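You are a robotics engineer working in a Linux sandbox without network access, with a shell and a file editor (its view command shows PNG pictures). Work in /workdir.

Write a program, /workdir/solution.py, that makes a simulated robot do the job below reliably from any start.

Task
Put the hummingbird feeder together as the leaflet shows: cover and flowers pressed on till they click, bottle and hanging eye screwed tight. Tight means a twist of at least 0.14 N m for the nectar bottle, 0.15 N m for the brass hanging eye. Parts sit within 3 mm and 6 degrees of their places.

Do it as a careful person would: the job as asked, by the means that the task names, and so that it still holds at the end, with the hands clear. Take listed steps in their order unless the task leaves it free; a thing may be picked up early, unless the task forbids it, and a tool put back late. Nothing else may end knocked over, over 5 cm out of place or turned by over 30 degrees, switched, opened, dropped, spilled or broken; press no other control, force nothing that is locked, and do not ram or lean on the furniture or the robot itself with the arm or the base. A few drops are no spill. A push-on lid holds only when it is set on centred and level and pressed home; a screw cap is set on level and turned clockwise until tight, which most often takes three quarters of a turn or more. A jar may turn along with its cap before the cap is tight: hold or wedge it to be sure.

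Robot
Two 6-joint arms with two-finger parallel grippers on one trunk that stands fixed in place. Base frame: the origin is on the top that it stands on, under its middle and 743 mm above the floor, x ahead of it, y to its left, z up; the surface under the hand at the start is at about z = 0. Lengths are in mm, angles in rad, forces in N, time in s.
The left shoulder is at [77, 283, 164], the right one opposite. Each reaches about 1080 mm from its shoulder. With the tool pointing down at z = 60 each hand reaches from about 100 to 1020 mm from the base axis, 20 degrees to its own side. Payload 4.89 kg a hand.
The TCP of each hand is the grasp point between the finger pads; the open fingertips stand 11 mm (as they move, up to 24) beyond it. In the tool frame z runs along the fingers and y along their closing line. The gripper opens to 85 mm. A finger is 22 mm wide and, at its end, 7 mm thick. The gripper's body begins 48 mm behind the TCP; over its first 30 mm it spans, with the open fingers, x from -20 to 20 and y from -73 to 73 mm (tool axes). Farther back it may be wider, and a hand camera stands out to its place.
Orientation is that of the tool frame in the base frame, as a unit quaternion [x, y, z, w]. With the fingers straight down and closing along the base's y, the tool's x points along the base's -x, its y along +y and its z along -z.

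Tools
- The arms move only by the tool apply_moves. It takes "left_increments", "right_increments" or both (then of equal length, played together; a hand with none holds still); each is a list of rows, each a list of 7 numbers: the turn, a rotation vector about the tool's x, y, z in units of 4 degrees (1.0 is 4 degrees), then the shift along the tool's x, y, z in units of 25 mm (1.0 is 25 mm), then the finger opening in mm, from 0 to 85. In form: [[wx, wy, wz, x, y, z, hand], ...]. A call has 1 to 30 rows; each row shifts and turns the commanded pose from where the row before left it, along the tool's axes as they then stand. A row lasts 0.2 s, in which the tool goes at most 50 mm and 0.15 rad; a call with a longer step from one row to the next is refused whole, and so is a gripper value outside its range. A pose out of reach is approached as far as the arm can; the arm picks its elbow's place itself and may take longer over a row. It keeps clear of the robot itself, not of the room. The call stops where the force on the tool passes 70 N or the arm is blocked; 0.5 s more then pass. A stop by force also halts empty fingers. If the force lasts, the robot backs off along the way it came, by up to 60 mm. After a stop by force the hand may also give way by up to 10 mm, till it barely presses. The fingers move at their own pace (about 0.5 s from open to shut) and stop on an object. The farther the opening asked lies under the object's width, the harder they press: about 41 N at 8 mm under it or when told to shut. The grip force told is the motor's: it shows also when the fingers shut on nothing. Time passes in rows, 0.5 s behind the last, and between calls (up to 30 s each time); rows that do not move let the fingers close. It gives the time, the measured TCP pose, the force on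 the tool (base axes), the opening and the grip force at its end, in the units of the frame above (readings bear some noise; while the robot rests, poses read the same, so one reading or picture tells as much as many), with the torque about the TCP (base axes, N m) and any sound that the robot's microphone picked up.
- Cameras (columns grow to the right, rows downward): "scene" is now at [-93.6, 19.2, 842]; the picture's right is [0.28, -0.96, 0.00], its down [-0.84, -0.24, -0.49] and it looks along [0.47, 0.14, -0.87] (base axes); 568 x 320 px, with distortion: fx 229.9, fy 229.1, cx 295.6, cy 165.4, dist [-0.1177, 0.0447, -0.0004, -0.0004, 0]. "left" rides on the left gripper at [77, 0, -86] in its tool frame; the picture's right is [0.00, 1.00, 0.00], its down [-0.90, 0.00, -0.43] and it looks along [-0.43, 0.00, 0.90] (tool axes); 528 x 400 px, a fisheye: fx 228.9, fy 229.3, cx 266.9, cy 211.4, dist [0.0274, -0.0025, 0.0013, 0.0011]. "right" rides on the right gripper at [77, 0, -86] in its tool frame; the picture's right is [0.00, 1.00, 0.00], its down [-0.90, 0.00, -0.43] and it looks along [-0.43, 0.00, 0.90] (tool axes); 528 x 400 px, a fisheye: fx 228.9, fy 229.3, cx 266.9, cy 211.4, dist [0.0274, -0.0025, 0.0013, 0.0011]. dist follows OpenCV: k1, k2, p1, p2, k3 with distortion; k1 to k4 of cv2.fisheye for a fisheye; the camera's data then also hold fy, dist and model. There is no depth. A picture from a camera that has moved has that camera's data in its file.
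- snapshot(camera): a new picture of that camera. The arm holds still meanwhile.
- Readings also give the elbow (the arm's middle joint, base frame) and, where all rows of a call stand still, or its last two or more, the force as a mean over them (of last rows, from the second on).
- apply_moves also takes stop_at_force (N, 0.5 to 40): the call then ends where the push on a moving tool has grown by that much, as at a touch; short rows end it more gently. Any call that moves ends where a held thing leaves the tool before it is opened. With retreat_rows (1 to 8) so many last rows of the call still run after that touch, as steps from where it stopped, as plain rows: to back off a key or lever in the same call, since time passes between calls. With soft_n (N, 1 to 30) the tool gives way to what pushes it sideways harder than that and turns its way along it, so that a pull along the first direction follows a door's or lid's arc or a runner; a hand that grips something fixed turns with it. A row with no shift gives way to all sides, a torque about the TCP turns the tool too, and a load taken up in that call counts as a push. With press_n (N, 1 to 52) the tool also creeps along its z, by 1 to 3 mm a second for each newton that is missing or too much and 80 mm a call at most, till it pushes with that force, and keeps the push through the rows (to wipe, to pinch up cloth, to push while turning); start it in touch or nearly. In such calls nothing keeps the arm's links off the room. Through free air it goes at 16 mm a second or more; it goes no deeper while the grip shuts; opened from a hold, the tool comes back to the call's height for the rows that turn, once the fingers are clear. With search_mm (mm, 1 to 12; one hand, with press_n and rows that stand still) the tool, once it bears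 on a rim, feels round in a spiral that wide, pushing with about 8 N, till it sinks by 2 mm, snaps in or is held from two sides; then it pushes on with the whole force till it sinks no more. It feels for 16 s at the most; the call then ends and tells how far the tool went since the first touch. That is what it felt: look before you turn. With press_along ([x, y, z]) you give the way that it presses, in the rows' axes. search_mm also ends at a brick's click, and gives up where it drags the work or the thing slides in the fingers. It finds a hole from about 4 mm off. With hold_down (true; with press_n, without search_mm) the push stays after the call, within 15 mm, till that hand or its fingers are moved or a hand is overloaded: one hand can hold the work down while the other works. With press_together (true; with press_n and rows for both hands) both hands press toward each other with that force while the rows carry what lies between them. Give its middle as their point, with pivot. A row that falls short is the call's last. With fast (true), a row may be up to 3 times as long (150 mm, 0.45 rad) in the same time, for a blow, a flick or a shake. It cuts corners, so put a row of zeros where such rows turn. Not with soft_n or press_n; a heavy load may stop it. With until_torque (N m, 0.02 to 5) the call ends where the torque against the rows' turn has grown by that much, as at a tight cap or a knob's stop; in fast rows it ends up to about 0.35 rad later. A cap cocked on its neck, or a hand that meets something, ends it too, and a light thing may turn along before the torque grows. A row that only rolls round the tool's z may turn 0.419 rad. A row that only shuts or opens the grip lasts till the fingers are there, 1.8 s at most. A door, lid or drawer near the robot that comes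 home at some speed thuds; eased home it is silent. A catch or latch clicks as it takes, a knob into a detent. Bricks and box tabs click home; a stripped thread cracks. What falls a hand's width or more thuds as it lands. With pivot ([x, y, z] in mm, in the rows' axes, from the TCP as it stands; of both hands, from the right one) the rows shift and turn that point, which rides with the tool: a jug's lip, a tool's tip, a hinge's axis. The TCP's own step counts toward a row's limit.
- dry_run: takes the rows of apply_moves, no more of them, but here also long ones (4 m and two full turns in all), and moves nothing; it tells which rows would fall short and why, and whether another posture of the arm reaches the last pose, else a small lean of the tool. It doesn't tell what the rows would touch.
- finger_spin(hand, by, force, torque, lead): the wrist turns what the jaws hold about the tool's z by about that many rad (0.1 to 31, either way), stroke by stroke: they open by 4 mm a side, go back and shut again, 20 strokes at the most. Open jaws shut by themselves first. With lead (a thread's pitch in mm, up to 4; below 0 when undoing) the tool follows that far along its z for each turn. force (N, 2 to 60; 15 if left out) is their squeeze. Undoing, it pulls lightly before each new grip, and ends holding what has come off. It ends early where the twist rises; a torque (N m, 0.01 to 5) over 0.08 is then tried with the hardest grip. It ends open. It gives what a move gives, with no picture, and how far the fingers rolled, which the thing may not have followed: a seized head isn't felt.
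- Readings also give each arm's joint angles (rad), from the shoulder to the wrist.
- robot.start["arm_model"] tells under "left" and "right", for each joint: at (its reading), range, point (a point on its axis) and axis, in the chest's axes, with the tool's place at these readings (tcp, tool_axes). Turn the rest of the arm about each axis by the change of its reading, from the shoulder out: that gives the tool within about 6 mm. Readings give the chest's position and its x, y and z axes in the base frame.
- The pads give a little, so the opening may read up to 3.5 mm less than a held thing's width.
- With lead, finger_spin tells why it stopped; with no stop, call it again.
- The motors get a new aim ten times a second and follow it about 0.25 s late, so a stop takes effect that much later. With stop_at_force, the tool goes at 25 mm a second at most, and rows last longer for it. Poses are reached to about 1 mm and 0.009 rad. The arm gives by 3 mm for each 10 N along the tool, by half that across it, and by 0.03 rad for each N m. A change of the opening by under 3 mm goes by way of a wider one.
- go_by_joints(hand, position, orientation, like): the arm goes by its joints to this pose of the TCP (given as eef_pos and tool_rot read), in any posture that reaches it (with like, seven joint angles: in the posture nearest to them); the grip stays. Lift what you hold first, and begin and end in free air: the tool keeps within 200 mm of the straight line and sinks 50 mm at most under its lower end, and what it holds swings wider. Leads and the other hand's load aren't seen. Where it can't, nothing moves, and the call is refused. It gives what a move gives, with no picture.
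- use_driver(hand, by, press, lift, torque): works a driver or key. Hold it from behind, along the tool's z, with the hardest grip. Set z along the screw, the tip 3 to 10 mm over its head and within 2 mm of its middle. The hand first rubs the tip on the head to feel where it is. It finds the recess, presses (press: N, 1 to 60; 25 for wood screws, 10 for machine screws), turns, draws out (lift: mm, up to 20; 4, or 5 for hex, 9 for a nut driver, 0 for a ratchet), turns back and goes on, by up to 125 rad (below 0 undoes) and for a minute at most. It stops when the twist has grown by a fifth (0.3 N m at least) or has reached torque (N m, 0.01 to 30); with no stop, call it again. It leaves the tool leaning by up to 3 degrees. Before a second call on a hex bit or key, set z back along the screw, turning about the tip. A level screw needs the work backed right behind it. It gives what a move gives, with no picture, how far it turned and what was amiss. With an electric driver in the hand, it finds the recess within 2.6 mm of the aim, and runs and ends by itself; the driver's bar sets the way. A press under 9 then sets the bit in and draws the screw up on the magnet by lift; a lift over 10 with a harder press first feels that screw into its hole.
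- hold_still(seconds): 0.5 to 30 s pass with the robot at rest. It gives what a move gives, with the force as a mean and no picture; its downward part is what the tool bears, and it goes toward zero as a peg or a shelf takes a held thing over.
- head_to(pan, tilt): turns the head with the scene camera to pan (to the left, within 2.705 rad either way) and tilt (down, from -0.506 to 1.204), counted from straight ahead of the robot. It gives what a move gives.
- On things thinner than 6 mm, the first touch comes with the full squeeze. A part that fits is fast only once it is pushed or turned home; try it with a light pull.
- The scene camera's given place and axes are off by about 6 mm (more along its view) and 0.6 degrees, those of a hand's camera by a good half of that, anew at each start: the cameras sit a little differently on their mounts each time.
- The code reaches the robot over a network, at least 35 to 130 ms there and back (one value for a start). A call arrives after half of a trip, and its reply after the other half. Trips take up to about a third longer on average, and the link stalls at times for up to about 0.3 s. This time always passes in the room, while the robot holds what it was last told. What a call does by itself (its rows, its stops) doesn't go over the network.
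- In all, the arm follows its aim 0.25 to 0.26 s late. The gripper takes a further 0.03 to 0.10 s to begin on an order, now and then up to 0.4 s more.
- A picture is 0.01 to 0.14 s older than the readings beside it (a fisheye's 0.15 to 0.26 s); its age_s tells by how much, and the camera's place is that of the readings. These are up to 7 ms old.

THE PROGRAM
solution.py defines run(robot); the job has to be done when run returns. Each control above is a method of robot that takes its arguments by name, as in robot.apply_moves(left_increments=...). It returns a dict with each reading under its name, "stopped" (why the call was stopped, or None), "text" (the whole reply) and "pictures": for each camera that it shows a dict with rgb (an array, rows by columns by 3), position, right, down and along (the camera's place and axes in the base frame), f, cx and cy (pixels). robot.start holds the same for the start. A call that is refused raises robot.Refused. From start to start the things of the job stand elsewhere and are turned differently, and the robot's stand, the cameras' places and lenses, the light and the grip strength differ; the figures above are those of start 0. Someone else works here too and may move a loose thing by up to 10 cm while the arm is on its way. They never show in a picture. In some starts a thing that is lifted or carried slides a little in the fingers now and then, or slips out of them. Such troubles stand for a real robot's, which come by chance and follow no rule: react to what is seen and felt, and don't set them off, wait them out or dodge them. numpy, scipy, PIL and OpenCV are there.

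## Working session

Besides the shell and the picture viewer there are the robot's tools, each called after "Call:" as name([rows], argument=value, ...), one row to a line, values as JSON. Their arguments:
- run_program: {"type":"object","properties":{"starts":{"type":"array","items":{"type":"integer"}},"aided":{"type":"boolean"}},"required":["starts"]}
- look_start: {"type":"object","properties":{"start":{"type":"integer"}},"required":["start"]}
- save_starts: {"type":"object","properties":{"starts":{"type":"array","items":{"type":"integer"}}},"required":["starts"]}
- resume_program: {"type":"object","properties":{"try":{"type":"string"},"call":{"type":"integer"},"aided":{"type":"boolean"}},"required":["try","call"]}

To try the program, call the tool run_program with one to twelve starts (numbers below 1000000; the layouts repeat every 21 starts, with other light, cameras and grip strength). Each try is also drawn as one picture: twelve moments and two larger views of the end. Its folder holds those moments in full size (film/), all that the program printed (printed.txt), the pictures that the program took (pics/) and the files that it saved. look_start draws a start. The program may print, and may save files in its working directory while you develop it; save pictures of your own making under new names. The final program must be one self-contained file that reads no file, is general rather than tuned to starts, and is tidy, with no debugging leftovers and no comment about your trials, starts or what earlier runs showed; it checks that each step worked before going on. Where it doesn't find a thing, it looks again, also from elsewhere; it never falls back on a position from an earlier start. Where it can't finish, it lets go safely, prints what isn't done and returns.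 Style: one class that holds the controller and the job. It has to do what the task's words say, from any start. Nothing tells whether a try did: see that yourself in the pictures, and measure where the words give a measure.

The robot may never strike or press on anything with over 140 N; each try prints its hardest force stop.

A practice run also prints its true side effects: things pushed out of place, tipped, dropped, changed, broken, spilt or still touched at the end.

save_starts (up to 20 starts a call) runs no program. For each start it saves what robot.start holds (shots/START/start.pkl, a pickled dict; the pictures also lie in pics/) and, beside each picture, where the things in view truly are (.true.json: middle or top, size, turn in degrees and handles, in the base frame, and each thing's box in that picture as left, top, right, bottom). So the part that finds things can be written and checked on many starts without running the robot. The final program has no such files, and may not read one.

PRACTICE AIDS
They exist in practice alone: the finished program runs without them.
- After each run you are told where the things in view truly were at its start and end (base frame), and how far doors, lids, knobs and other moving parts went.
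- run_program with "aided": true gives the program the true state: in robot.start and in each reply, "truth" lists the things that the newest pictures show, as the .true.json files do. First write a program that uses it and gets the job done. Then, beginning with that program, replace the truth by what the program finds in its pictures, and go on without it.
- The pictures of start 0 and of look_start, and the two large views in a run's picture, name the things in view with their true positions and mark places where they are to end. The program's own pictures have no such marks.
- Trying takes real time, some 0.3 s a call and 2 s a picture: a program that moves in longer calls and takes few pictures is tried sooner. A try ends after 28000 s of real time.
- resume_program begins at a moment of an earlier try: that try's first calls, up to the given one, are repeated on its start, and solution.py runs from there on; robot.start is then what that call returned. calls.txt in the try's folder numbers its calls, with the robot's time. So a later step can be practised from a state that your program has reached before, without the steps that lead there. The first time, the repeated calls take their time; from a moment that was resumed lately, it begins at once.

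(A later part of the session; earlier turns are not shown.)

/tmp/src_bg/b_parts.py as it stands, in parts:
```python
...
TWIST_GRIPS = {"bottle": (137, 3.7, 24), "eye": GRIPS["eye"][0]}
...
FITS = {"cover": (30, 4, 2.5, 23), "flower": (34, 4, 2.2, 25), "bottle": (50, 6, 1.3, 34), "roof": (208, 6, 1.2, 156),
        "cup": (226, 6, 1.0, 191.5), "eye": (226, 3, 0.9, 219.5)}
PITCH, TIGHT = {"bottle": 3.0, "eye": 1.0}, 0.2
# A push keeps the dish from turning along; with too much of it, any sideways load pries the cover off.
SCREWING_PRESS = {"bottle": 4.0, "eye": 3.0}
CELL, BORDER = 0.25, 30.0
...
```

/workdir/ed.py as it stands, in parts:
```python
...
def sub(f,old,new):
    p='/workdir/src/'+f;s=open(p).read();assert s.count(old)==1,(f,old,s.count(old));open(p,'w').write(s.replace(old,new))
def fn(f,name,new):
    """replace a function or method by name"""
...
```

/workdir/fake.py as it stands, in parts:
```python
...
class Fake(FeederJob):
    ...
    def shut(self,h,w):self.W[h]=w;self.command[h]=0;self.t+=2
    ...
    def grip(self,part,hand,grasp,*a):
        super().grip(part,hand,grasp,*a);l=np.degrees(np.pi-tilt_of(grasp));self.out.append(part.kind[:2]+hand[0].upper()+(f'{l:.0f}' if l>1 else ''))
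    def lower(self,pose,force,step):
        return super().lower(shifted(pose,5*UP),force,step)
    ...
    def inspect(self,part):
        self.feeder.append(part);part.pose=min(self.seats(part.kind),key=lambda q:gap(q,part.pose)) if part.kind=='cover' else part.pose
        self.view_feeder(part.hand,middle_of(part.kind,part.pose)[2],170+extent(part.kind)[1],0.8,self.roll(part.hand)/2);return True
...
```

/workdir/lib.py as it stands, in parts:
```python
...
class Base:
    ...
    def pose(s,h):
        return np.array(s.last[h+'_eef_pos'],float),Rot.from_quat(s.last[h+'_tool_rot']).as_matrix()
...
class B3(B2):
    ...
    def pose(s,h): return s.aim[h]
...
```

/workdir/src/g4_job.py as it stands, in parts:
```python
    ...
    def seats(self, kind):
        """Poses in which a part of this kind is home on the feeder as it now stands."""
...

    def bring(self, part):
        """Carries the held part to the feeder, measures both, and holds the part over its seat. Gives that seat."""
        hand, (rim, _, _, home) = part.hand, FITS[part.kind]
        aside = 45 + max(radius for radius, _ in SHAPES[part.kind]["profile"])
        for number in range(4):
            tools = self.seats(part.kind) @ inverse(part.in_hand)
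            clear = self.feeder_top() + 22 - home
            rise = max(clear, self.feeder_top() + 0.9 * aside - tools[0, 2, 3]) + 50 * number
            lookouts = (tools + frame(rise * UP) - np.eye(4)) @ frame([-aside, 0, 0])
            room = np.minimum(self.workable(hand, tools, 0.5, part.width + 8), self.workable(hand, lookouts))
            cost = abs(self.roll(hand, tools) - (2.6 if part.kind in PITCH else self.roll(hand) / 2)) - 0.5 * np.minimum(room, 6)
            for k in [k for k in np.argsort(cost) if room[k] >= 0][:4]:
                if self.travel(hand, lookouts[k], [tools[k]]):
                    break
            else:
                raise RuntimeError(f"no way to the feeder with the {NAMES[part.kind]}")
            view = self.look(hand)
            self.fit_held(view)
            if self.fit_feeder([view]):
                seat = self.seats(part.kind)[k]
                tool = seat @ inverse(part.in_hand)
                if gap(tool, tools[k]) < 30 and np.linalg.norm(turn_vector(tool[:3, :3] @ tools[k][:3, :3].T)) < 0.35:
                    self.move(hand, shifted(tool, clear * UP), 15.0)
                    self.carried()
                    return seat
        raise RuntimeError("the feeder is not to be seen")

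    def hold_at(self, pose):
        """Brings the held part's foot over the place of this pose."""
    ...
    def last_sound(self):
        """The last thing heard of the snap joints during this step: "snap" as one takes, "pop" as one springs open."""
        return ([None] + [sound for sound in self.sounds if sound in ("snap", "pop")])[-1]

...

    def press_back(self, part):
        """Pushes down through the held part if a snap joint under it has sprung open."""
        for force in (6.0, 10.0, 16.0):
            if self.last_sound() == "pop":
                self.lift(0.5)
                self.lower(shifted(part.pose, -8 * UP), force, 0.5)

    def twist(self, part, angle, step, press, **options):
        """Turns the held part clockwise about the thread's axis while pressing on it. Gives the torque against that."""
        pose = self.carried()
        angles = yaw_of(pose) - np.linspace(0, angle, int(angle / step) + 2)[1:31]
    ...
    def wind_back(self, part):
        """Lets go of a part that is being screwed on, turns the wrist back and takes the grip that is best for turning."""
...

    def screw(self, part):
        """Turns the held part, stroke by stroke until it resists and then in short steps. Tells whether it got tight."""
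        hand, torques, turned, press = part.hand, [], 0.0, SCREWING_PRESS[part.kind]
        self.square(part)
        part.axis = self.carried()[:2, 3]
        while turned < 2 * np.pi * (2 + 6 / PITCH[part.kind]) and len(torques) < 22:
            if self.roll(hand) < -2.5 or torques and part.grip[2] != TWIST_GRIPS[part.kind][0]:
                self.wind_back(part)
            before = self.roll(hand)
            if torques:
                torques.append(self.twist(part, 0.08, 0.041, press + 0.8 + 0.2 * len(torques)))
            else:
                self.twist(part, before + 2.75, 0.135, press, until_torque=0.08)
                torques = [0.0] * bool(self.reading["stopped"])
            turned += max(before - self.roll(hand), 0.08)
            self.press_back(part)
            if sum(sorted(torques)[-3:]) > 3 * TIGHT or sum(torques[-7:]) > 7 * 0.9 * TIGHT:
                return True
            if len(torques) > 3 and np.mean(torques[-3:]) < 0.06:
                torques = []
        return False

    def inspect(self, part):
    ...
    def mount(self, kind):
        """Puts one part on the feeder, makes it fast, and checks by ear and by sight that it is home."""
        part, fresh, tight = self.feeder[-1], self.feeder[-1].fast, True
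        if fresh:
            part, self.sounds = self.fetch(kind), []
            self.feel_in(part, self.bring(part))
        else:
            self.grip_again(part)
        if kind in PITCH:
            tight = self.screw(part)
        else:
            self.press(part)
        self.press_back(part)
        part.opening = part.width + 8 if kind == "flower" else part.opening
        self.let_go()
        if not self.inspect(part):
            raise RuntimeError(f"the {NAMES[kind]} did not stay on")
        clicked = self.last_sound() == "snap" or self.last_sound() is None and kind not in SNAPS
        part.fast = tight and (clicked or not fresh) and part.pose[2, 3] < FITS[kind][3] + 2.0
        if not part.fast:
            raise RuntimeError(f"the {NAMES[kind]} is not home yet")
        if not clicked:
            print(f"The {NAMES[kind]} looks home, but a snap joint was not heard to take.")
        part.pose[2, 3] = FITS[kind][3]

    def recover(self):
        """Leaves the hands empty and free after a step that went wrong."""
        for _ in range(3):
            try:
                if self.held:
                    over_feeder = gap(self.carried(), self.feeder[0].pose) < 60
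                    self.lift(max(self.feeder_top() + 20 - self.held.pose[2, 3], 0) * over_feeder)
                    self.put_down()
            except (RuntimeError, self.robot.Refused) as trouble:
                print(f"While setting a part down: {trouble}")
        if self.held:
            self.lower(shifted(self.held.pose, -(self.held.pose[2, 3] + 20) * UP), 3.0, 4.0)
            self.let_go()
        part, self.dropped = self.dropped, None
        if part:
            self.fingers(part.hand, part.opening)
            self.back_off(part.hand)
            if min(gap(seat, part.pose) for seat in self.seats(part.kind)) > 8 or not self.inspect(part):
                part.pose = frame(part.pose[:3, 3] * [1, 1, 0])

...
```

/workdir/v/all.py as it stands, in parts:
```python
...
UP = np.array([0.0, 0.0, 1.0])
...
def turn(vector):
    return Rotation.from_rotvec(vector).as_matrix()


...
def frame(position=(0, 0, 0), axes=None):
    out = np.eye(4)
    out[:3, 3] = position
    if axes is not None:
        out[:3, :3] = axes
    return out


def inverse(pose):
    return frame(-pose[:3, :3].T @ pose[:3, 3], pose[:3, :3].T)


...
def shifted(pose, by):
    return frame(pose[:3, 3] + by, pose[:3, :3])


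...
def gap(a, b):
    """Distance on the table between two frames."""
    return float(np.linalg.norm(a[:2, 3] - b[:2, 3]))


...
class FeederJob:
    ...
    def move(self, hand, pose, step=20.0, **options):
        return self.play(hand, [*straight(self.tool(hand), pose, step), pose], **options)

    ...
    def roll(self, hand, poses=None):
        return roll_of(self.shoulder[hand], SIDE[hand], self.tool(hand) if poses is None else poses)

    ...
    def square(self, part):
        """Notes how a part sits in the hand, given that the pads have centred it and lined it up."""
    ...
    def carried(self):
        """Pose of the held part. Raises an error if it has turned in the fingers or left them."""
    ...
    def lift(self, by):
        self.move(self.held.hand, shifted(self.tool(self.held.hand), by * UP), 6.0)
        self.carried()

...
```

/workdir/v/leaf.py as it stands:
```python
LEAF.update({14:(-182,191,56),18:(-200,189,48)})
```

```bash
cd /workdir && cat x2.py; ls runs
```

```text
import pickle,time,traceback
np.set_printoptions(precision=1,suppress=True,linewidth=200)
SAVE=True;CAP=1500;MAXTROUBLE=7
def f1(v): return '('+' '.join(f'{x:.1f}' for x in np.ravel(v))+')'
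class Stop(Exception):pass
LOG=open('log.txt','w');_print=print;TROUBLE=[]
def print(*a):
    _print(*a);_print(*a,file=LOG,flush=True);TROUBLE.append(a)
    if len(TROUBLE)>MAXTROUBLE:raise Stop()
class Dev(FeederJob):
    n=0;truth=[];calls=0;t0=time.time()
    def log(self,*a): _print(f"{self.reading['t']:.0f}s r{time.time()-self.t0:.0f} c{self.calls} p{self.n}",*a,file=LOG,flush=True)
    def call(self,control,**kw):
        self.calls+=1
        if self.reading['t']>CAP or time.time()-self.t0>2300:raise Stop()
        super().call(control,**kw)
        h=re.findall(r"heard: (.*)", self.reading["text"])
        if h:self.log('HEARD',h)
        for l in self.reading['text'].split('\n'):
            if re.search('leant|short|slid|touch|brush',l) and 'as much as' not in l:self.log('NOTE',l[:160])
        if self.reading['stopped'] and 'as much as' not in self.reading['stopped'] and 'until_torque' not in kw:self.log('STOP',self.reading['stopped'][:150])
    def look(self,c):
        self.calls+=1
        r=self.robot.snapshot(camera=c);self.n+=1;self.truth=r.get('truth') or []
        v=self.view_of(c,r['pictures'][c]);v['n']=self.n
        if SAVE:pickle.dump({'pic':r['pictures'][c],'last':{k:v for k,v in self.reading.items() if k!='pictures'},'truth':self.truth,'corr':self.correction[c],'hand':c,'corrs':dict(self.correction),'cal':set(self.calibrated),
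          'things':[(t.kind,t.pose,t in self.feeder,t is self.held) for t in self.things],'in_hand':self.held.in_hand if self.held else None},open(f'{self.n:03d}.pkl','wb'))
        return v
    def err(self,t):
        T=[x for x in self.truth if x['name'].endswith(t.kind)]
        if not T:return ''
        m=t.pose[:3,3] if t.kind=='leaflet' else middle_of(t.kind,t.pose);x=min(T,key=lambda x:np.linalg.norm(m-x['centre']))
        return f"err{f1(m-x['centre'])} t{x['tilt']}"+(f" dyaw{np.degrees(wrap(yaw_of(t.pose)-np.radians(x['yaw']),np.pi/2)):.0f}" if t.kind in('cover','dish','eye') else '')
    def survey(self):
        super().survey();self.log('SURVEY',self.missing(),' '.join(f"{t.kind[:3]}({t.pose[0,3]:.0f},{t.pose[1,3]:.0f}"+(f" y{np.degrees(yaw_of(t.pose)):.0f})" if t.kind=='leaflet' else ')') for t in self.things))
    def recognise(self,part,views,reach=150.):
        b=part.pose;r=super().recognise(part,views,reach)
        self.log(' rec',part.kind,len(views),r,f1(part.pose[:3,3]),f'tilt{np.degrees(tilt_of(part.pose)):.0f} moved{gap(b,part.pose):.1f}',self.err(part));return r
    def fit_feeder(self,views):
        b=self.feeder[0].pose;r=super().fit_feeder(views)
        self.log(' feeder',r,f1(self.feeder[0].pose[:2,3]),f'moved{gap(b,self.feeder[0].pose):.1f}',self.err(self.feeder[:2][-1]),*[f'rod{f1(apply(t.pose,192*UP)[:2])}' for t in self.feeder if t.kind=='bottle']);return r
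    def in_reach(self,hand,poses):
        self.calls+=1;r=self.robot.dry_run(**self.rows(hand,self.tool(hand),poses))['text']
        if 'fall short' in r:self.log('DRY',r[:250])
        return 'fall short' not in r
    def calibrate(self,hand):
        if hand not in self.calibrated:
            super().calibrate(hand);C=self.correction[hand];self.log('CAL',hand,f1(C[:3,3]),f1(np.degrees(turn_vector(C[:3,:3]))*10),self.err(self.feeder[0]))
    def grip(self,part,hand,grasp,opening,width):
        self.grips=getattr(self,'grips',0)+1
        if self.grips>24:raise Stop()
        super().grip(part,hand,grasp,opening,width)
        self.log('GRIP',part.kind,hand,f'w{self.width(hand)} lean{np.degrees(np.pi-tilt_of(grasp)):.0f} roll{self.roll(hand):.1f}',f1(apply(part.in_hand,part.grip)))
    def fit_held(self,view):
        p=self.held;b=p.in_hand;super().fit_held(view)
        self.log(' held',p.kind,'shift',f1(apply(p.in_hand,p.grip)-apply(b,p.grip)),'deg',f1(np.degrees(turn_vector(p.in_hand[:3,:3]@b[:3,:3].T))),self.err(p))
    def lower(self,pose,force,step):
        r=super().lower(pose,force,step);h=self.held.hand
        self.log('  low',f'f{force}',f1(r[:3,3]),'stop' if self.reading['stopped'] else '',f1(self.reading[h+'_wrist_force']));return r
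    def feel_in(self,part,seat):
        self.log('FEEL',part.kind,f1(seat[:3,3]));super().feel_in(part,seat)
    def twist(self,part,angle,step,press,**kw):
        r=super().twist(part,angle,step,press,**kw)
        self.log('  tw',f'{angle:.2f} roll{self.roll(part.hand):.2f} T{r:.2f}',f1(part.pose[:3,3]),f1(self.reading[part.hand+'_wrist_force']),'stop' if self.reading['stopped'] else '');return r
    def wind_back(self,part):
        super().wind_back(part);self.log('  wb',f'w{part.width} roll{self.roll(part.hand):.2f}',f1(self.carried()[:3,3]),f1(self.reading[part.hand+'_wrist_force']),f"T{self.reading[part.hand+'_ft_torque'][2]:.2f}")
    def put_down(self):
        p=self.held;super().put_down();self.log('PUT',p.kind,f1(p.pose[:3,3]),f'tilt{np.degrees(tilt_of(p.pose)):.0f}')
    def inspect(self,part):
        r=super().inspect(part);self.log('INSPECT',part.kind,r,f'{part.pose[2,3]-FITS[part.kind][3]:.1f}',self.err(part),[(x['name'].split()[-1],x['yaw']) for x in self.truth if x['name'].split()[-1] in('dish','cover')]);return r
def run(robot):
    try:Dev(robot).run()
    except Stop:_print('capped')
    except Exception:_print(traceback.format_exc()[-1500:])
002_start1
004_start0
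005_start0
006_start0
007_start0
008_start0
009_start4
009_start7
010_start0
011_start0
012_start15
013_start0
014_start0
015_start0
016_start0
017_start0
018_start0
019_start0
020_start15
020_start4
020_start7
021_start22
021_start24
021_start25
021_start26
021_start28
021_start30
021_start32
021_start35
021_start36
021_start37
021_start39
021_start41
022_start0
023_start0
023_start7
024_start3
025_start3
026_start25
027_start14
028_start25
029_start35
```

```bash
cd /workdir && grep -v -E " (feeder|rec|held) " runs/029_start35/log.txt | cut -c1-170 | sed -n 1,260p; cat runs/029_start35/printed.txt | head -30
```

```text
32s r51 c19 p8 SURVEY [] blo(397,262) dis(252,121) cov(157,-79) roo(-106,-120) lea(-187,189 y57) cup(98,-241) bot(466,81) flo(320,357) flo(182,245) flo(333,1) flo(494,331
70s r82 c27 p12 CAL right (1.4 0.8 2.5) (-2.4 0.8 2.1) err(0.3 -0.4 0.0) t0 dyaw-0
114s r125 c52 p16 GRIP cover right w39.7 lean11 roll0.2 (0.4 0.0 17.7)
135s r148 c58 p17 FEEL cover (253.2 121.6 23.0)
140s r152 c60 p17   low f4.0 (253.6 121.8 25.2)  (-0.8 0.6 0.1)
142s r155 c61 p17 HEARD ['snap']
142s r155 c61 p17   low f4.0 (253.5 121.6 23.2) stop (0.3 -0.3 -2.4)
147s r160 c65 p18 INSPECT cover True 0.2 err(0.6 -0.2 -0.4) t0 dyaw0 [('dish', 44.0), ('cover', -46.0)]
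169s r180 c77 p20 GRIP flower right w27.6 lean11 roll1.0 (0.6 0.0 21.1)
176s r188 c81 p21 FEEL flower (286.5 153.4 25.0)
182s r193 c84 p21   low f4.0 (285.6 153.8 27.0)  (-1.2 -2.4 -0.4)
184s r194 c85 p21 HEARD ['snap']
184s r194 c85 p21   low f4.0 (285.8 153.2 25.4) stop (0.7 0.7 -1.8)
189s r199 c89 p22 INSPECT flower True 1.0 err(0.9 0.3 0.2) t0 [('dish', 44.0), ('cover', -46.0)]
205s r215 c98 p24 GRIP flower right w27.8 lean0 roll0.1 (0.6 0.0 19.4)
212s r223 c102 p25 FEEL flower (220.2 88.9 25.0)
219s r229 c105 p25   low f4.0 (220.5 88.8 28.4)  (-1.1 0.5 0.7)
221s r231 c106 p25 HEARD ['snap']
221s r231 c106 p25   low f4.0 (219.9 88.6 26.6) stop (-1.1 -0.4 -0.4)
226s r236 c110 p26 INSPECT flower True 0.5 err(0.6 -0.2 -0.2) t0 [('dish', 44.0), ('cover', -45.0)]
244s r253 c120 p28 GRIP flower right w27.5 lean0 roll-0.0 (-0.0 0.0 18.6)
251s r264 c124 p29 FEEL flower (221.2 154.4 25.0)
257s r269 c127 p29   low f4.0 (221.4 154.1 34.1) stop (0.0 0.1 -0.2)
260s r272 c129 p29   low f4.0 (221.7 154.2 32.8) stop (0.9 -0.9 -0.6)
265s r276 c133 p29   low f4.0 (220.2 155.3 34.9) stop (0.3 0.1 1.5)
269s r280 c136 p29   low f4.0 (220.2 153.2 27.8)  (0.6 1.6 -0.6)
272s r283 c137 p29 HEARD ['snap']
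272s r283 c137 p29   low f4.0 (220.5 153.6 26.1) stop (-1.2 -0.2 -0.2)
278s r289 c141 p30 INSPECT flower True -0.0 err(0.7 0.5 -0.8) t0 [('dish', 44.0), ('cover', -45.0)]
297s r308 c152 p32 GRIP flower right w27.2 lean0 roll-0.1 (0.1 0.0 18.8)
305s r317 c156 p33 FEEL flower (285.2 88.7 25.0)
311s r323 c159 p33   low f4.0 (283.8 90.3 33.7) stop (0.7 -0.5 0.9)
316s r328 c162 p33   low f4.0 (285.7 88.3 28.0)  (-0.2 1.6 -0.2)
318s r330 c163 p33 HEARD ['snap']
318s r330 c163 p33   low f4.0 (286.5 88.3 24.9) stop (-0.9 -0.4 -0.4)
324s r336 c167 p34 INSPECT flower True 0.4 err(0.5 0.6 -0.3) t0 [('dish', 45.0), ('cover', -45.0)]
348s r358 c178 p36 GRIP cup right w47.9 lean23 roll0.4 (0.1 0.0 14.8)
364s r375 c185 p37   low f2.5 (362.9 -69.9 -2.4) stop (0.1 0.4 0.7)
367s r378 c187 p37 PUT cup (362.9 -69.9 -2.4) tilt0
393s r402 c199 p39 GRIP eye right w6.0 lean34 roll-0.2 (0.4 0.0 17.5)
409s r421 c208 p40   low f2.5 (197.2 -91.7 -3.0) stop (0.8 -0.6 0.0)
412s r423 c210 p40 PUT eye (197.2 -91.7 -3.0) tilt0
428s r440 c221 p42 GRIP bottle right w5.4 lean0 roll0.1 (-0.3 0.0 8.3)
439s r454 c225 p43 FEEL bottle (254.1 120.7 34.0)
447s r464 c229 p43   low f2.5 (254.6 119.8 40.4) stop (-0.1 0.7 -2.0)
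454s r475 c230 p43   tw 5.42 roll-1.29 T0.01 (255.9 119.3 38.2) (-0.7 0.0 -0.4) 
457s r479 c231 p43   tw 1.46 roll-2.75 T0.01 (254.6 118.7 37.7) (0.7 -2.0 4.0) 
468s r489 c238 p43   wb w23.2 roll2.76 (254.6 119.9 37.5) (1.7 -0.2 0.2) T-0.04
474s r501 c239 p43   tw 5.51 roll-1.27 T0.01 (255.9 121.4 35.7) (0.5 2.7 4.8) 
477s r507 c240 p43   tw 1.48 roll-2.76 T0.01 (253.5 119.3 34.7) (0.3 -1.0 6.0) 
486s r514 c244 p43   wb w23.9 roll2.75 (255.5 119.7 34.0) (0.9 -0.4 0.1) T0.00
490s r520 c245 p43   tw 5.50 roll1.09 T-0.07 (254.2 121.8 33.3) (1.1 0.4 0.4) stop
491s r522 c246 p43   tw 0.08 roll1.02 T0.18 (254.3 121.9 33.2) (-0.9 1.6 6.7) 
492s r523 c247 p43   tw 0.08 roll0.94 T0.18 (255.0 121.1 33.3) (-1.3 1.5 5.3) 
493s r525 c248 p43   tw 0.08 roll0.87 T0.21 (254.9 119.2 33.3) (1.4 2.6 6.3) 
494s r526 c249 p43   tw 0.08 roll0.78 T0.22 (254.4 118.6 33.3) (1.4 0.6 4.5) 
499s r533 c253 p44 INSPECT bottle True 0.0 err(0.8 0.1 0.0) t0 [('dish', 23.0), ('cover', -67.0)]
521s r550 c264 p46 GRIP roof right w25.8 lean0 roll0.4 (0.4 0.0 18.3)
538s r568 c269 p47 FEEL roof (254.3 122.2 156.0)
546s r576 c273 p47   low f2.5 (254.1 122.0 198.5)  (-0.2 1.1 -0.6)
550s r579 c274 p47   low f3.0 (253.9 122.3 162.9)  (0.3 0.0 -1.0)
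554s r583 c275 p47   low f4.0 (253.7 122.2 156.5) stop (-0.9 -0.6 0.3)
559s r588 c279 p48 INSPECT roof True 0.2 err(0.6 0.0 -0.6) t0 [('dish', 23.0), ('cover', -67.0)]
577s r606 c290 p50 GRIP cup right w48.1 lean0 roll-0.0 (-0.1 0.0 11.0)
586s r618 c294 p51 FEEL cup (254.4 122.6 191.5)
593s r629 c298 p51   low f2.5 (254.7 122.7 217.2)  (1.0 0.5 -0.5)
596s r633 c299 p51   low f3.0 (255.0 123.0 196.9)  (0.0 -1.6 0.5)
599s r639 c300 p51   low f4.0 (254.7 122.9 191.1) stop (-0.9 -0.8 -0.2)
604s r644 c304 p52 INSPECT cup True -0.1 err(0.5 -0.2 0.4) t0 [('dish', 23.0), ('cover', -67.0)]
622s r661 c315 p54 GRIP eye right w6.0 lean0 roll-0.3 (-0.3 0.0 12.8)
633s r676 c319 p55 FEEL eye (254.7 122.4 219.5)
639s r684 c323 p55   low f2.5 (258.0 123.5 225.6) stop (-0.2 0.6 0.5)
643s r691 c326 p55   low f2.5 (254.2 122.0 222.7) stop (-1.3 0.0 -1.0)
650s r706 c327 p55   tw 5.31 roll-1.43 T0.02 (253.8 123.1 221.7) (-1.0 -1.0 2.5) 
653s r712 c328 p55   tw 1.32 roll-2.74 T0.03 (254.3 122.4 221.5) (0.1 0.0 3.2) 
659s r718 c332 p55   wb w5.9 roll0.40 (254.1 122.2 220.8) (1.5 -1.7 -0.1) T0.03
664s r731 c333 p55   tw 3.15 roll-2.76 T0.03 (254.2 123.0 220.2) (1.0 -0.9 3.0) 
674s r742 c340 p55   wb w6.2 roll0.38 (254.2 123.2 219.8) (0.8 -0.7 -0.3) T0.01
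680s r758 c341 p55   tw 3.13 roll-2.76 T0.02 (253.6 122.3 219.2) (-0.2 -2.1 3.1) 
690s r767 c348 p55   wb w6.0 roll0.38 (254.2 123.5 218.6) (0.5 0.0 0.1) T0.01
696s r780 c349 p55   tw 3.13 roll-2.75 T0.02 (253.1 121.3 218.2) (0.4 -1.9 2.3) 
705s r790 c356 p55   wb w5.5 roll0.39 (253.9 122.4 218.8) (-1.0 0.7 1.7) T0.05
711s r805 c357 p55   tw 3.14 roll-2.75 T0.01 (254.2 122.3 218.6) (-2.0 -2.6 4.6) 
721s r818 c364 p55   wb w6.0 roll0.39 (254.2 122.1 219.7) (-0.6 0.0 -0.1) T0.02
726s r832 c365 p55   tw 3.14 roll-2.75 T0.01 (254.0 122.1 219.0) (-0.7 -1.1 2.7) 
733s r839 c369 p55   wb w5.9 roll0.38 (253.6 121.8 218.9) (1.2 0.0 0.3) T-0.01
739s r854 c370 p55   tw 3.13 roll-2.75 T0.00 (253.4 123.2 218.2) (-0.7 -0.8 3.7) 
745s r861 c374 p55   wb w5.9 roll0.40 (253.2 122.4 219.4) (-2.4 0.9 0.2) T0.00
748s r868 c375 p55   tw 3.15 roll-0.74 T-0.05 (255.8 121.8 219.3) (0.0 1.5 0.0) stop
750s r870 c376 p55   tw 0.08 roll-0.82 T0.06 (255.0 122.0 219.1) (1.5 0.0 3.5) 
750s r872 c377 p55   tw 0.08 roll-0.90 T0.11 (253.5 122.7 219.3) (1.5 -0.2 5.1) 
752s r874 c378 p55   tw 0.08 roll-0.98 T0.08 (253.8 122.8 219.3) (-0.2 -0.7 4.6) 
752s r877 c379 p55   tw 0.08 roll-1.06 T0.16 (253.9 122.9 219.2) (-1.4 0.0 4.2) 
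754s r879 c380 p55   tw 0.08 roll-1.14 T0.21 (254.3 122.5 219.2) (1.5 1.0 4.3) 
754s r881 c381 p55   tw 0.08 roll-1.21 T0.18 (254.1 122.6 219.2) (1.7 0.3 4.8) 
755s r883 c382 p55   tw 0.08 roll-1.29 T0.19 (254.0 121.8 219.3) (0.4 0.2 4.5) 
756s r885 c383 p55   tw 0.08 roll-1.37 T0.24 (253.7 122.5 219.2) (-0.1 -0.2 5.9) 
756s r886 c383 p55 X tight [('dish', 8.0, 15.0, 0), ('cover', -82.0, 37.0, 0), ('bottle', -66.0, 130.0, 0), ('eye', 159.0, 242.0, 0)]
765s r894 c388 p55   wb w6.1 roll1.77 (254.1 122.6 219.7) (-1.3 -1.3 0.4) T0.06
771s r906 c394 p55 X 3.0 {} 0.17(0.7,3.2) 0.24(1.3,3.5) 0.29(0.2,3.2) 0.15(0.7,3.2) 0.22(0.7,3.5) 0.19(1.0,-0.2)
771s r907 c394 p55 X tw [('dish', -11.0, 15.0, 0), ('cover', -102.0, 37.0, 0), ('bottle', -87.0, 130.0, 0), ('eye', 131.0, 242.0, 0)]
775s r917 c398 p55 HEARD ['pop']
777s r922 c400 p55 X 5.0 {} 0.25(1.8,7.0) 0.29(1.0,4.8) 0.25(0.6,6.8) 0.12(1.8,4.1) 0.18(0.5,4.2) 0.15(0.4,4.3)
777s r923 c400 p55 X tw [('dish', -25.0, 15.0, 0), ('cover', -126.0, 37.0, 0), ('bottle', -111.0, 130.0, 0), ('eye', 104.0, 242.0, 0)]
783s r936 c406 p55 X 5.0 {'soft_n': 1.0} 0.22(0.4,3.6) 0.10(1.8,3.1) 0.11(0.5,4.7) 0.18(1.4,3.9) 0.17(0.4,4.9) 0.19(0.7,3.8)
783s r937 c406 p55 X tw [('dish', -25.0, 15.0, 0), ('cover', -153.0, 37.0, 0), ('bottle', -137.0, 130.0, 0), ('eye', 76.0, 242.0, 0)]
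785s r941 c407 p55 X rest (0.1 -0.3 4.2)
789s r949 c409 p55 X lifted (0.1 0.0 -4.0)
789s r950 c409 p55 X up [('dish', -25.0, 15.0, 0), ('cover', -153.0, 38.0, 0), ('bottle', -137.0, 132.0, 0), ('eye', 76.0, 243.0, 0)]
792s r956 c410 p55   low f4.0 (253.5 121.9 219.6) stop (1.7 -1.8 -0.7)
792s r957 c410 p55 X popped [('dish', -25.0, 15.0, 0), ('cover', -153.0, 37.0, 0), ('bottle', -137.0, 130.0, 0), ('eye', 76.0, 242.0, 0)]
796s r963 c412 p55 X lifted 2 (0.3 -0.2 -2.9)
796s r965 c412 p55 X up [('dish', -25.0, 15.0, 0), ('cover', -153.0, 38.0, 0), ('bottle', -138.0, 131.0, 0), ('eye', 76.0, 243.0, 0)]
798s r968 c413 p55   low f4.0 (253.2 121.9 219.8) stop (0.0 -0.2 -0.6)
798s r969 c413 p55 X down [('dish', -25.0, 15.0, 0), ('cover', -153.0, 37.0, 0), ('bottle', -138.0, 130.0, 0), ('eye', 76.0, 242.0, 0)]
802s r975 c415 p55 X lifted 4 (-0.0 -0.2 -4.0)
802s r976 c415 p55 X up [('dish', -25.0, 15.0, 0), ('cover', -153.0, 40.0, 0), ('bottle', -138.0, 133.0, 0), ('eye', 76.0, 245.0, 0)]
804s r981 c416 p55   low f4.0 (253.9 122.2 219.4) stop (0.8 -1.1 -0.5)
804s r982 c416 p55 X down [('dish', -25.0, 15.0, 0), ('cover', -153.0, 37.0, 0), ('bottle', -138.0, 130.0, 0), ('eye', 76.0, 242.0, 0)]
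809s r989 c418 p55 X lifted 8 (0.0 -0.2 -3.9)
809s r991 c418 p55 X up [('dish', -25.0, 15.0, 0), ('cover', -153.0, 44.0, 0), ('bottle', -138.0, 138.0, 0), ('eye', 76.0, 249.0, 0)]
813s r998 c419 p55   low f4.0 (253.1 121.7 220.6) stop (1.1 -0.3 -1.0)
813s r999 c419 p55 X down [('dish', -25.0, 15.0, 0), ('cover', -153.0, 38.0, 0), ('bottle', -138.0, 131.0, 0), ('eye', 76.0, 243.0, 0)]
817s r1005 c421 p55   low f6.0 (253.5 121.8 219.4) stop (0.9 -0.6 -1.9)
820s r1011 c423 p55   low f10.0 (253.2 121.8 219.3) stop (-0.1 -0.5 -2.6)
825s r1021 c425 p55   low f16.0 (253.1 121.9 219.6) stop (0.5 -0.5 -2.0)
831s r1027 c429 p56 INSPECT eye True -0.5 err(1.0 -0.3 -0.6) t0 dyaw1 [('dish', -25.0), ('cover', -153.0)]
Trying again: the hanging eye is not home yet
843s r1037 c436 p57 GRIP eye right w5.8 lean0 roll0.4 (0.2 0.0 12.8)
844s r1040 c437 p57   tw 3.11 roll0.23 T-0.04 (253.8 122.1 219.1) (-0.1 0.6 -0.4) stop
847s r1045 c439 p57   low f6.0 (253.9 122.1 219.1) stop (-0.4 -0.3 0.0)
851s r1052 c441 p57   low f10.0 (253.7 122.1 219.2) stop (0.3 1.1 1.0)
856s r1061 c443 p57   low f16.0 (254.1 122.5 219.1) stop (-0.4 0.7 0.2)
857s r1063 c444 p57   tw 0.08 roll0.16 T0.16 (255.6 121.8 219.0) (-0.1 0.1 5.7) 
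859s r1067 c446 p57   low f6.0 (255.5 121.7 219.0) stop (0.4 0.7 1.1)
863s r1073 c448 p57   low f10.0 (255.5 121.7 219.0) stop (0.2 0.0 0.1)
868s r1082 c450 p57   low f16.0 (255.5 121.9 219.1)  (-3.1 -1.8 14.8)
869s r1084 c451 p57   tw 0.08 roll0.08 T0.19 (254.7 122.2 219.0) (0.7 -0.4 4.9) 
872s r1089 c453 p57   low f6.0 (255.0 122.6 219.0) stop (-1.1 -1.2 1.2)
876s r1096 c455 p57   low f10.0 (255.4 121.7 219.1) stop (0.6 -0.6 -0.4)
881s r1105 c457 p57   low f16.0 (255.1 122.0 219.0) stop (-0.1 0.4 0.3)
882s r1107 c458 p57   tw 0.08 roll0.01 T0.21 (254.2 121.5 219.0) (0.3 -0.9 4.5) 
884s r1112 c460 p57   low f6.0 (254.2 121.5 219.0) stop (0.2 0.4 0.7)
888s r1119 c462 p57   low f10.0 (254.2 121.8 219.0) stop (1.2 -0.3 0.7)
893s r1128 c464 p57   low f16.0 (254.7 122.0 218.8) stop (1.0 0.6 0.6)
894s r1130 c465 p57   tw 0.08 roll-0.08 T0.09 (254.4 121.5 218.8) (0.9 0.3 4.4) 
896s r1134 c467 p57   low f6.0 (254.5 121.6 218.8) stop (-0.3 -1.1 0.9)
900s r1141 c469 p57   low f10.0 (254.5 121.6 218.8) stop (0.3 -0.8 0.9)
905s r1150 c471 p57   low f16.0 (254.4 122.0 218.8) stop (-0.4 0.2 1.2)
906s r1152 c472 p57   tw 0.08 roll-0.15 T0.15 (255.0 121.5 218.8) (0.7 0.2 5.5) 
909s r1158 c474 p57   low f6.0 (254.7 121.3 219.0) stop (-0.3 0.2 0.1)
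914s r1166 c476 p57   low f10.0 (253.9 121.6 219.0) stop (0.0 -0.3 0.2)
919s r1176 c478 p57   low f16.0 (254.1 121.8 219.0) stop (0.3 -0.5 1.0)
920s r1178 c479 p57   tw 0.08 roll-0.24 T0.12 (254.2 121.9 219.0) (-1.6 0.4 3.9) 
923s r1185 c481 p57   low f6.0 (254.0 121.9 219.0) stop (0.6 0.9 0.6)
928s r1195 c483 p57   low f10.0 (254.5 121.5 219.1) stop (-0.9 0.2 1.0)
933s r1204 c485 p57   low f16.0 (254.6 121.2 219.1) stop (-0.5 0.0 0.8)
934s r1206 c486 p57   tw 0.08 roll-0.32 T0.21 (254.8 121.6 219.0) (0.3 -1.1 7.4) 
936s r1211 c488 p57   low f6.0 (254.5 121.5 219.0) stop (0.0 -0.4 0.1)
940s r1218 c490 p57   low f10.0 (254.3 122.1 219.0) stop (-0.3 -0.2 0.6)
945s r1229 c492 p57   low f16.0 (254.5 122.1 218.9) stop (-0.6 -0.1 0.6)
948s r1235 c494 p57   low f6.0 (254.5 122.0 218.9) stop (-0.3 1.2 0.4)
952s r1243 c496 p57   low f10.0 (254.6 121.8 218.9) stop (-1.3 0.2 -0.8)
956s r1252 c498 p57   low f16.0 (254.7 121.7 218.9) stop (0.5 0.1 0.0)
962s r1260 c502 p58 INSPECT eye True -0.4 err(0.9 -0.3 -0.6) t0 dyaw0 [('dish', -26.0), ('cover', 170.0)]
The hanging eye looks home, but a snap joint was not heard to take.
Trying again: the fingers did not shut on the feeder cover
Trying again: the hanging eye is not home yet
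The hanging eye looks home, but a snap joint was not heard to take.
The feeder is put together.
```

```bash
cd /workdir && cat ed.py && cat x4.py && grep -n -E "HEARD|tw " runs/024_start3/log.txt | tail -40 | cut -c1-140; grep -n -i -E "torque|heard|twist|tight" fake.py | head -20
```

```text
import re
def sub(f,old,new):
    p='/workdir/src/'+f;s=open(p).read();assert s.count(old)==1,(f,old,s.count(old));open(p,'w').write(s.replace(old,new))
def fn(f,name,new):
    """replace a function or method by name"""
    p='/workdir/src/'+f;s=open(p).read();m=re.search(r'^( *)def '+name+r'\(',s,re.M);ind=m.group(1)
    e=re.search(r'^ {0,%d}(?=[^\s])'%len(ind),s[m.end():].split('\n',1)[1],re.M)
    off=m.end()+len(s[m.end():].split('\n',1)[0])+1
    end=off+e.start() if e else len(s)
    body=s[m.start():end];tail=body[len(body.rstrip('\n')):]
    open(p,'w').write(s[:m.start()]+(new.strip('\n')+tail if new else '')+s[end:])
class Dev(Dev):
    def tr(self,tag):
        r=self.robot.snapshot(camera='scene')
        self.log('X',tag,[(x['name'].split()[-1],x['yaw'],x['centre'][2],x['tilt']) for x in r['truth'] if x['name'].split()[-1] in('dish','cover','bottle','eye')])
    def screw(self,part):
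        r=super().screw(part)
        if part.kind!='eye' or getattr(self,'done',0):return r
        self.done=1;h=part.hand;tw=lambda a,p,**k:FeederJob.twist(self,part,a,.041,p,**k)
        mf=lambda:(self.call('hold_still',seconds=2.0),f1(self.reading.get(h+'_mean force',self.reading[h+'_wrist_force'])))[1]
        self.tr('tight')
        if self.roll(h)<-1:self.wind_back(part)
        for press,kw in((3.,{}),(5.,{}),(5.,{'soft_n':1.})):
            out=[]
            for k in range(6):
                T=tw(.08,press,**kw);F=self.reading[h+'_wrist_force'];out.append(f'{T:.2f}({np.hypot(*F[:2]):.1f},{F[2]:.1f})')
            self.log('X',press,kw,*out);self.tr('tw')
        z0=self.tool(h);self.log('X rest',mf())
        self.move(h,shifted(z0,4*UP),1.5);self.log('X lifted',mf());self.tr('up')
        self.lower(shifted(part.pose,-8*UP),4.,.5)
        for k in range(4):
            if self.last_sound()=='pop':break
            t=self.tool(h);self.play(h,[shifted(t,[.5*j*(-1)**k,0,0]) for j in (0,0,0,0,0,0,0,0,1,2,3,3,2,1,0)],press_n=12.+3*k)
        self.tr('popped');z0=self.tool(h)
        for up in (2,4,8):
            self.move(h,shifted(z0,up*UP),1.5);self.log('X lifted',up,mf());self.tr('up')
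            self.lower(shifted(part.pose,-(up+5)*UP),4.,.5);self.tr('down')
            if self.last_sound()=='snap':break
        return r
20:136s c56 p17 HEARD ['snap']
31:192s c81 p21   tw 5.44 roll-1.29 T0.00 (330.1 33.5 38.8) (1.3 1.2 2.9) 
32:195s c82 p21   tw 1.46 roll-2.75 T0.02 (330.9 29.9 38.3) (0.6 -2.3 2.1) 
34:211s c88 p21   tw 5.50 roll-1.28 T0.04 (330.4 34.4 36.8) (1.0 2.6 5.3) 
35:214s c89 p21   tw 1.47 roll-2.75 T0.03 (330.5 30.8 36.1) (3.2 -1.8 3.7) 
37:230s c96 p21   tw 5.50 roll-0.82 T-0.04 (331.5 30.5 34.8) (1.1 1.2 0.2) stop
38:231s c97 p21   tw 0.08 roll-0.89 T0.11 (331.7 28.8 34.7) (3.2 -3.4 5.3) 
39:232s c98 p21   tw 0.08 roll-0.97 T0.19 (329.6 33.2 34.1) (1.0 -2.6 4.2) 
40:233s c99 p21   tw 0.08 roll-1.05 T0.18 (330.0 33.6 34.1) (0.5 -0.5 4.4) 
41:234s c100 p21   tw 0.08 roll-1.12 T0.19 (331.2 32.9 33.9) (0.2 0.8 5.4) 
42:235s c101 p21   tw 0.08 roll-1.20 T0.23 (330.6 32.7 33.9) (-0.8 -0.8 7.1) 
81:443s c196 p37   tw 5.32 roll-1.43 T0.01 (331.7 30.9 222.2) (-0.8 0.3 4.4) 
82:446s c197 p37   tw 1.32 roll-2.76 T0.06 (331.3 31.0 222.0) (-0.9 -0.7 3.2) 
84:459s c204 p37   tw 3.14 roll-2.75 T0.04 (332.1 31.1 221.6) (-0.6 -0.9 6.4) 
86:471s c209 p37   tw 3.14 roll-2.75 T0.03 (331.5 31.2 221.0) (3.0 -0.3 5.0) 
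88:486s c217 p37   tw 3.13 roll-2.75 T0.00 (331.5 31.3 220.1) (2.1 -0.2 3.2) 
90:498s c222 p37   tw 3.14 roll-2.76 T0.03 (331.7 31.9 219.6) (0.9 -0.5 3.4) 
92:509s c227 p37   tw 3.13 roll-2.75 T0.05 (331.8 31.3 219.7) (0.7 -0.2 4.0) 
94:521s c232 p37   tw 3.15 roll-2.75 T0.02 (331.5 30.6 219.2) (-0.1 -0.8 4.5) 
96:531s c237 p37   tw 3.14 roll-0.65 T-0.09 (331.2 30.9 219.2) (0.9 0.5 0.6) stop
97:532s c238 p37   tw 0.08 roll-0.72 T0.07 (331.3 31.0 219.2) (-0.3 -0.4 5.0) 
98:533s c239 p37   tw 0.08 roll-0.79 T0.10 (331.3 31.2 219.1) (-0.8 -0.6 4.4) 
99:534s c240 p37   tw 0.08 roll-0.88 T0.14 (331.3 31.1 219.1) (0.7 0.0 4.5) 
100:534s c241 p37   tw 0.08 roll-0.96 T0.17 (331.8 31.3 219.2) (-0.4 0.8 7.6) 
101:536s c242 p37   tw 0.08 roll-1.04 T0.15 (331.7 30.7 219.1) (0.5 0.6 7.6) 
102:536s c243 p37   tw 0.08 roll-1.11 T0.14 (331.7 30.6 219.0) (0.6 0.5 6.9) 
103:538s c244 p37   tw 0.08 roll-1.19 T0.24 (331.6 30.8 219.0) (1.8 0.1 6.7) 
104:538s c245 p37 HEARD ['pop']
105:538s c245 p37   tw 0.08 roll-1.27 T0.15 (331.4 31.4 218.8) (-1.9 -0.1 8.9) 
109:551s c252 p37   tw 0.08 roll-1.35 T0.24 (331.9 31.6 219.0) (-0.9 -1.3 9.2) 
121:597s c277 p39   tw 1.39 roll-1.39 T-0.02 (332.0 32.5 219.2) (-1.0 0.5 -0.7) stop
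125:610s c284 p39   tw 0.08 roll-1.46 T0.23 (331.9 30.6 219.1) (1.3 -0.7 6.9) 
129:622s c291 p39   tw 0.08 roll-1.54 T0.22 (333.0 30.8 219.2) (-0.4 1.4 4.9) 
133:635s c298 p39   tw 0.08 roll-1.62 T0.18 (332.3 30.4 219.4) (-1.8 -0.1 7.0) 
58:        h=part.hand;rolls=np.linspace(-2.8,2.8,12);height,depth,width=TWIST_GRIPS[part.kind]
```

```bash
cd /workdir
cat > /tmp/p.py <<'E'
exec(open('/workdir/ed.py').read())
sub('b_parts.py','''PITCH, TIGHT = {"bottle": 3.0, "eye": 1.0}, 0.2
# A push keeps the dish from turning along; with too much of it, any sideways load pries the cover off.
SCREWING_PRESS = {"bottle": 4.0, "eye": 3.0}''','''PITCH, TIGHT = {"bottle": 3.0, "eye": 1.0}, 0.18
# This push keeps the dish from turning along until the thread is tight, and lets it slip before the cover is pried off.
SCREWING_PRESS = {"bottle": 4.5, "eye": 3.0}''')
fn('g4_job.py','press_back','''
    def press_back(self, part):
        """Sets a cover that has sprung open on again, through the held part. Tells whether all snap joints are shut."""
        for _ in range(5):
            if self.last_sound() == "pop":
                self.lift(10.0 if part.kind in PITCH else 0.5)
                self.hold_at(frame(part.pose[:3, 3], turn(0.045 * UP) @ part.pose[:3, :3]))
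                self.lower(shifted(part.pose, -16 * UP), 6.0, 0.7)
        return self.last_sound() != "pop"
''')
sub('g4_job.py','''                self.hold_at(frame(part.pose[:3, 3], turn(0.045 * UP) @ part.pose[:3, :3]))
''','''                self.move(part.hand, part.pose @ frame(axes=turn(0.045 * UP)) @ inverse(part.in_hand))
''')
sub('g4_job.py','''                self.lower(shifted(part.pose, -16 * UP), 6.0, 0.7)''','''                self.lower(shifted(self.carried(), -16 * UP), 6.0, 0.7)''')
fn('g4_job.py','screw','''
    def screw(self, part):
        """Turns the held part, stroke by stroke until it resists and then in short steps. Tells whether it got tight."""
        hand, torques, turned, press = part.hand, [], 0.0, SCREWING_PRESS[part.kind]
        self.square(part)
        part.axis = self.carried()[:2, 3]
        while turned < 2 * np.pi * (2 + 6 / PITCH[part.kind]) and len(torques) < 30 and self.press_back(part):
            if sum(torques[-5:]) > 5 * TIGHT:
                return True
            if len(torques) > 4 and np.mean(torques[-4:]) < 0.06:
                torques = []
            if self.roll(hand) < -2.5 or torques and part.grip[2] != TWIST_GRIPS[part.kind][0]:
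                self.wind_back(part)
            before = self.roll(hand)
            if torques:
                torques.append(self.twist(part, 0.08, 0.041, press + 0.25 * max(len(torques) - 10, 0)))
            else:
                self.twist(part, before + 2.75, 0.135, press, until_torque=0.08)
                torques = [0.0] * bool(self.reading["stopped"])
            turned += max(before - self.roll(hand), 0.08)
        return False
''')
sub('g4_job.py','''            self.press(part)
        self.press_back(part)
''','''            self.press(part)
            self.press_back(part)
''')
sub('g4_job.py','''        """Leaves the hands empty and free after a step that went wrong."""
''','''        """Leaves the hands empty and free after a step that went wrong. A part that is in its seat stays there."""
        if self.held and self.over_seat(self.held) and self.held.pose[2, 3] < FITS[self.held.kind][0] - 2.5:
            self.held, self.dropped = None, self.held
''')
sub('g4_job.py','''            if min(gap(seat, part.pose) for seat in self.seats(part.kind)) > 8 or not self.inspect(part):''','''            if not (self.over_seat(part) and self.inspect(part)):''')
sub('g4_job.py','''    def bring(self, part):''','''    def over_seat(self, part):
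        return min(gap(seat, part.pose) for seat in self.seats(part.kind)) < 8

    def bring(self, part):''')
E
python3 /tmp/p.py && grep -n "seats(" src/*.py && sed -n 45,80p fake.py
```

```text
src/g4_job.py:4:    def seats(self, kind):
src/g4_job.py:16:        return min(gap(seat, part.pose) for seat in self.seats(part.kind)) < 8
src/g4_job.py:23:            tools = self.seats(part.kind) @ inverse(part.in_hand)
src/g4_job.py:37:                seat = self.seats(part.kind)[k]
src/g4_job.py:152:        part.pose = frame(min(self.seats(part.kind), key=lambda seat: gap(seat, part.pose))[:3, 3], turn(UP * yaw_of(part.pose)))
        for distance, slant, roll in ((200, 0.45, 2.4), (270, 0.75, 0.8), (200, 0.45, -0.8), (230, 0.6, -2.4)):self.view_feeder(hand,height,distance+2*(height-15),slant,side*roll)
        self.calibrated.add(hand)
    def grip(self,part,hand,grasp,*a):
        super().grip(part,hand,grasp,*a);l=np.degrees(np.pi-tilt_of(grasp));self.out.append(part.kind[:2]+hand[0].upper()+(f'{l:.0f}' if l>1 else ''))
    def lower(self,pose,force,step):
        return super().lower(shifted(pose,5*UP),force,step)
    def put_down(self):
        p=self.held;super().put_down();tl=tilt_of(p.pose)
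        if tl>.3:p.pose=resting(p.kind,patch_of(p.kind,p.pose),min(SHAPES[p.kind]['tipped'],key=lambda a:abs(a-tl)),np.arctan2(p.pose[1,2],p.pose[0,2]))
        self.out.append(f'>({p.pose[0,3]:.0f},{p.pose[1,3]:.0f})')
    def feel_in(self,part,seat):self.T[part.hand]=seat@inverse(part.in_hand);self.carried();self.t+=12
    def press(self,part):self.sounds.append('snap')
    def screw(self,part):
        h=part.hand;rolls=np.linspace(-2.8,2.8,12);height,depth,width=TWIST_GRIPS[part.kind]
        pos=part.pose[:3,3]+(height-depth+fingertip(width))*UP
        P=poses_with_roll(self.shoulder[h],SIDE[h],np.tile(pos,(12,1)),np.tile(-UP,(12,1)),rolls)
        part.in_hand=inverse(P[0])@part.pose;self.T[h]=P[0]
        r=min(self.room_for_arm(h,P,hand_balls(42)).min(),self.room_from_other(h,P,self.T[OTHER[h]]).min())
        if r<0:self.out.append(f'!SCREWROOM{r:.0f}')
        self.t+=50 if part.kind=='bottle' else 100;return True
    def inspect(self,part):
        self.feeder.append(part);part.pose=min(self.seats(part.kind),key=lambda q:gap(q,part.pose)) if part.kind=='cover' else part.pose
        self.view_feeder(part.hand,middle_of(part.kind,part.pose)[2],170+extent(part.kind)[1],0.8,self.roll(part.hand)/2);return True
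    def mount(self,kind):
        if self.intrude and self.rng.random()<.35:
            t=self.loose(kind)[0] if self.rng.random()<.8 or len(self.feeder)>1 else self.feeder[0]
            for _ in range(50):
                q=shifted(t.pose,heading(self.rng.uniform(0,7))*self.rng.uniform(40,100));r=np.max(np.array(SHAPES[t.kind].get('bulk',SHAPES[t.kind]['profile']))[:,0])
                if min(distance_to(o.kind,apply(inverse(o.pose),q[:3,3]+12*UP)) for o in self.others(t))>r+8 and np.hypot(*q[:2,3])>r+55 and min(np.hypot(*(q[:3,3]-self.shoulder[h])[:2]) for h in HANDS)>r+85:
                    t.pose=q;self.out.append(f'~{t.kind[:2]}({q[0,3]:.0f},{q[1,3]:.0f})');break
        super().mount(kind)
_print=print
def print(*a):
    if 'put together' not in a[0]:J.out.append('['+a[0].replace('Trying again: ','')+']')
    if time.time()-t0>200:raise TimeoutError
if __name__=='__main__':
```

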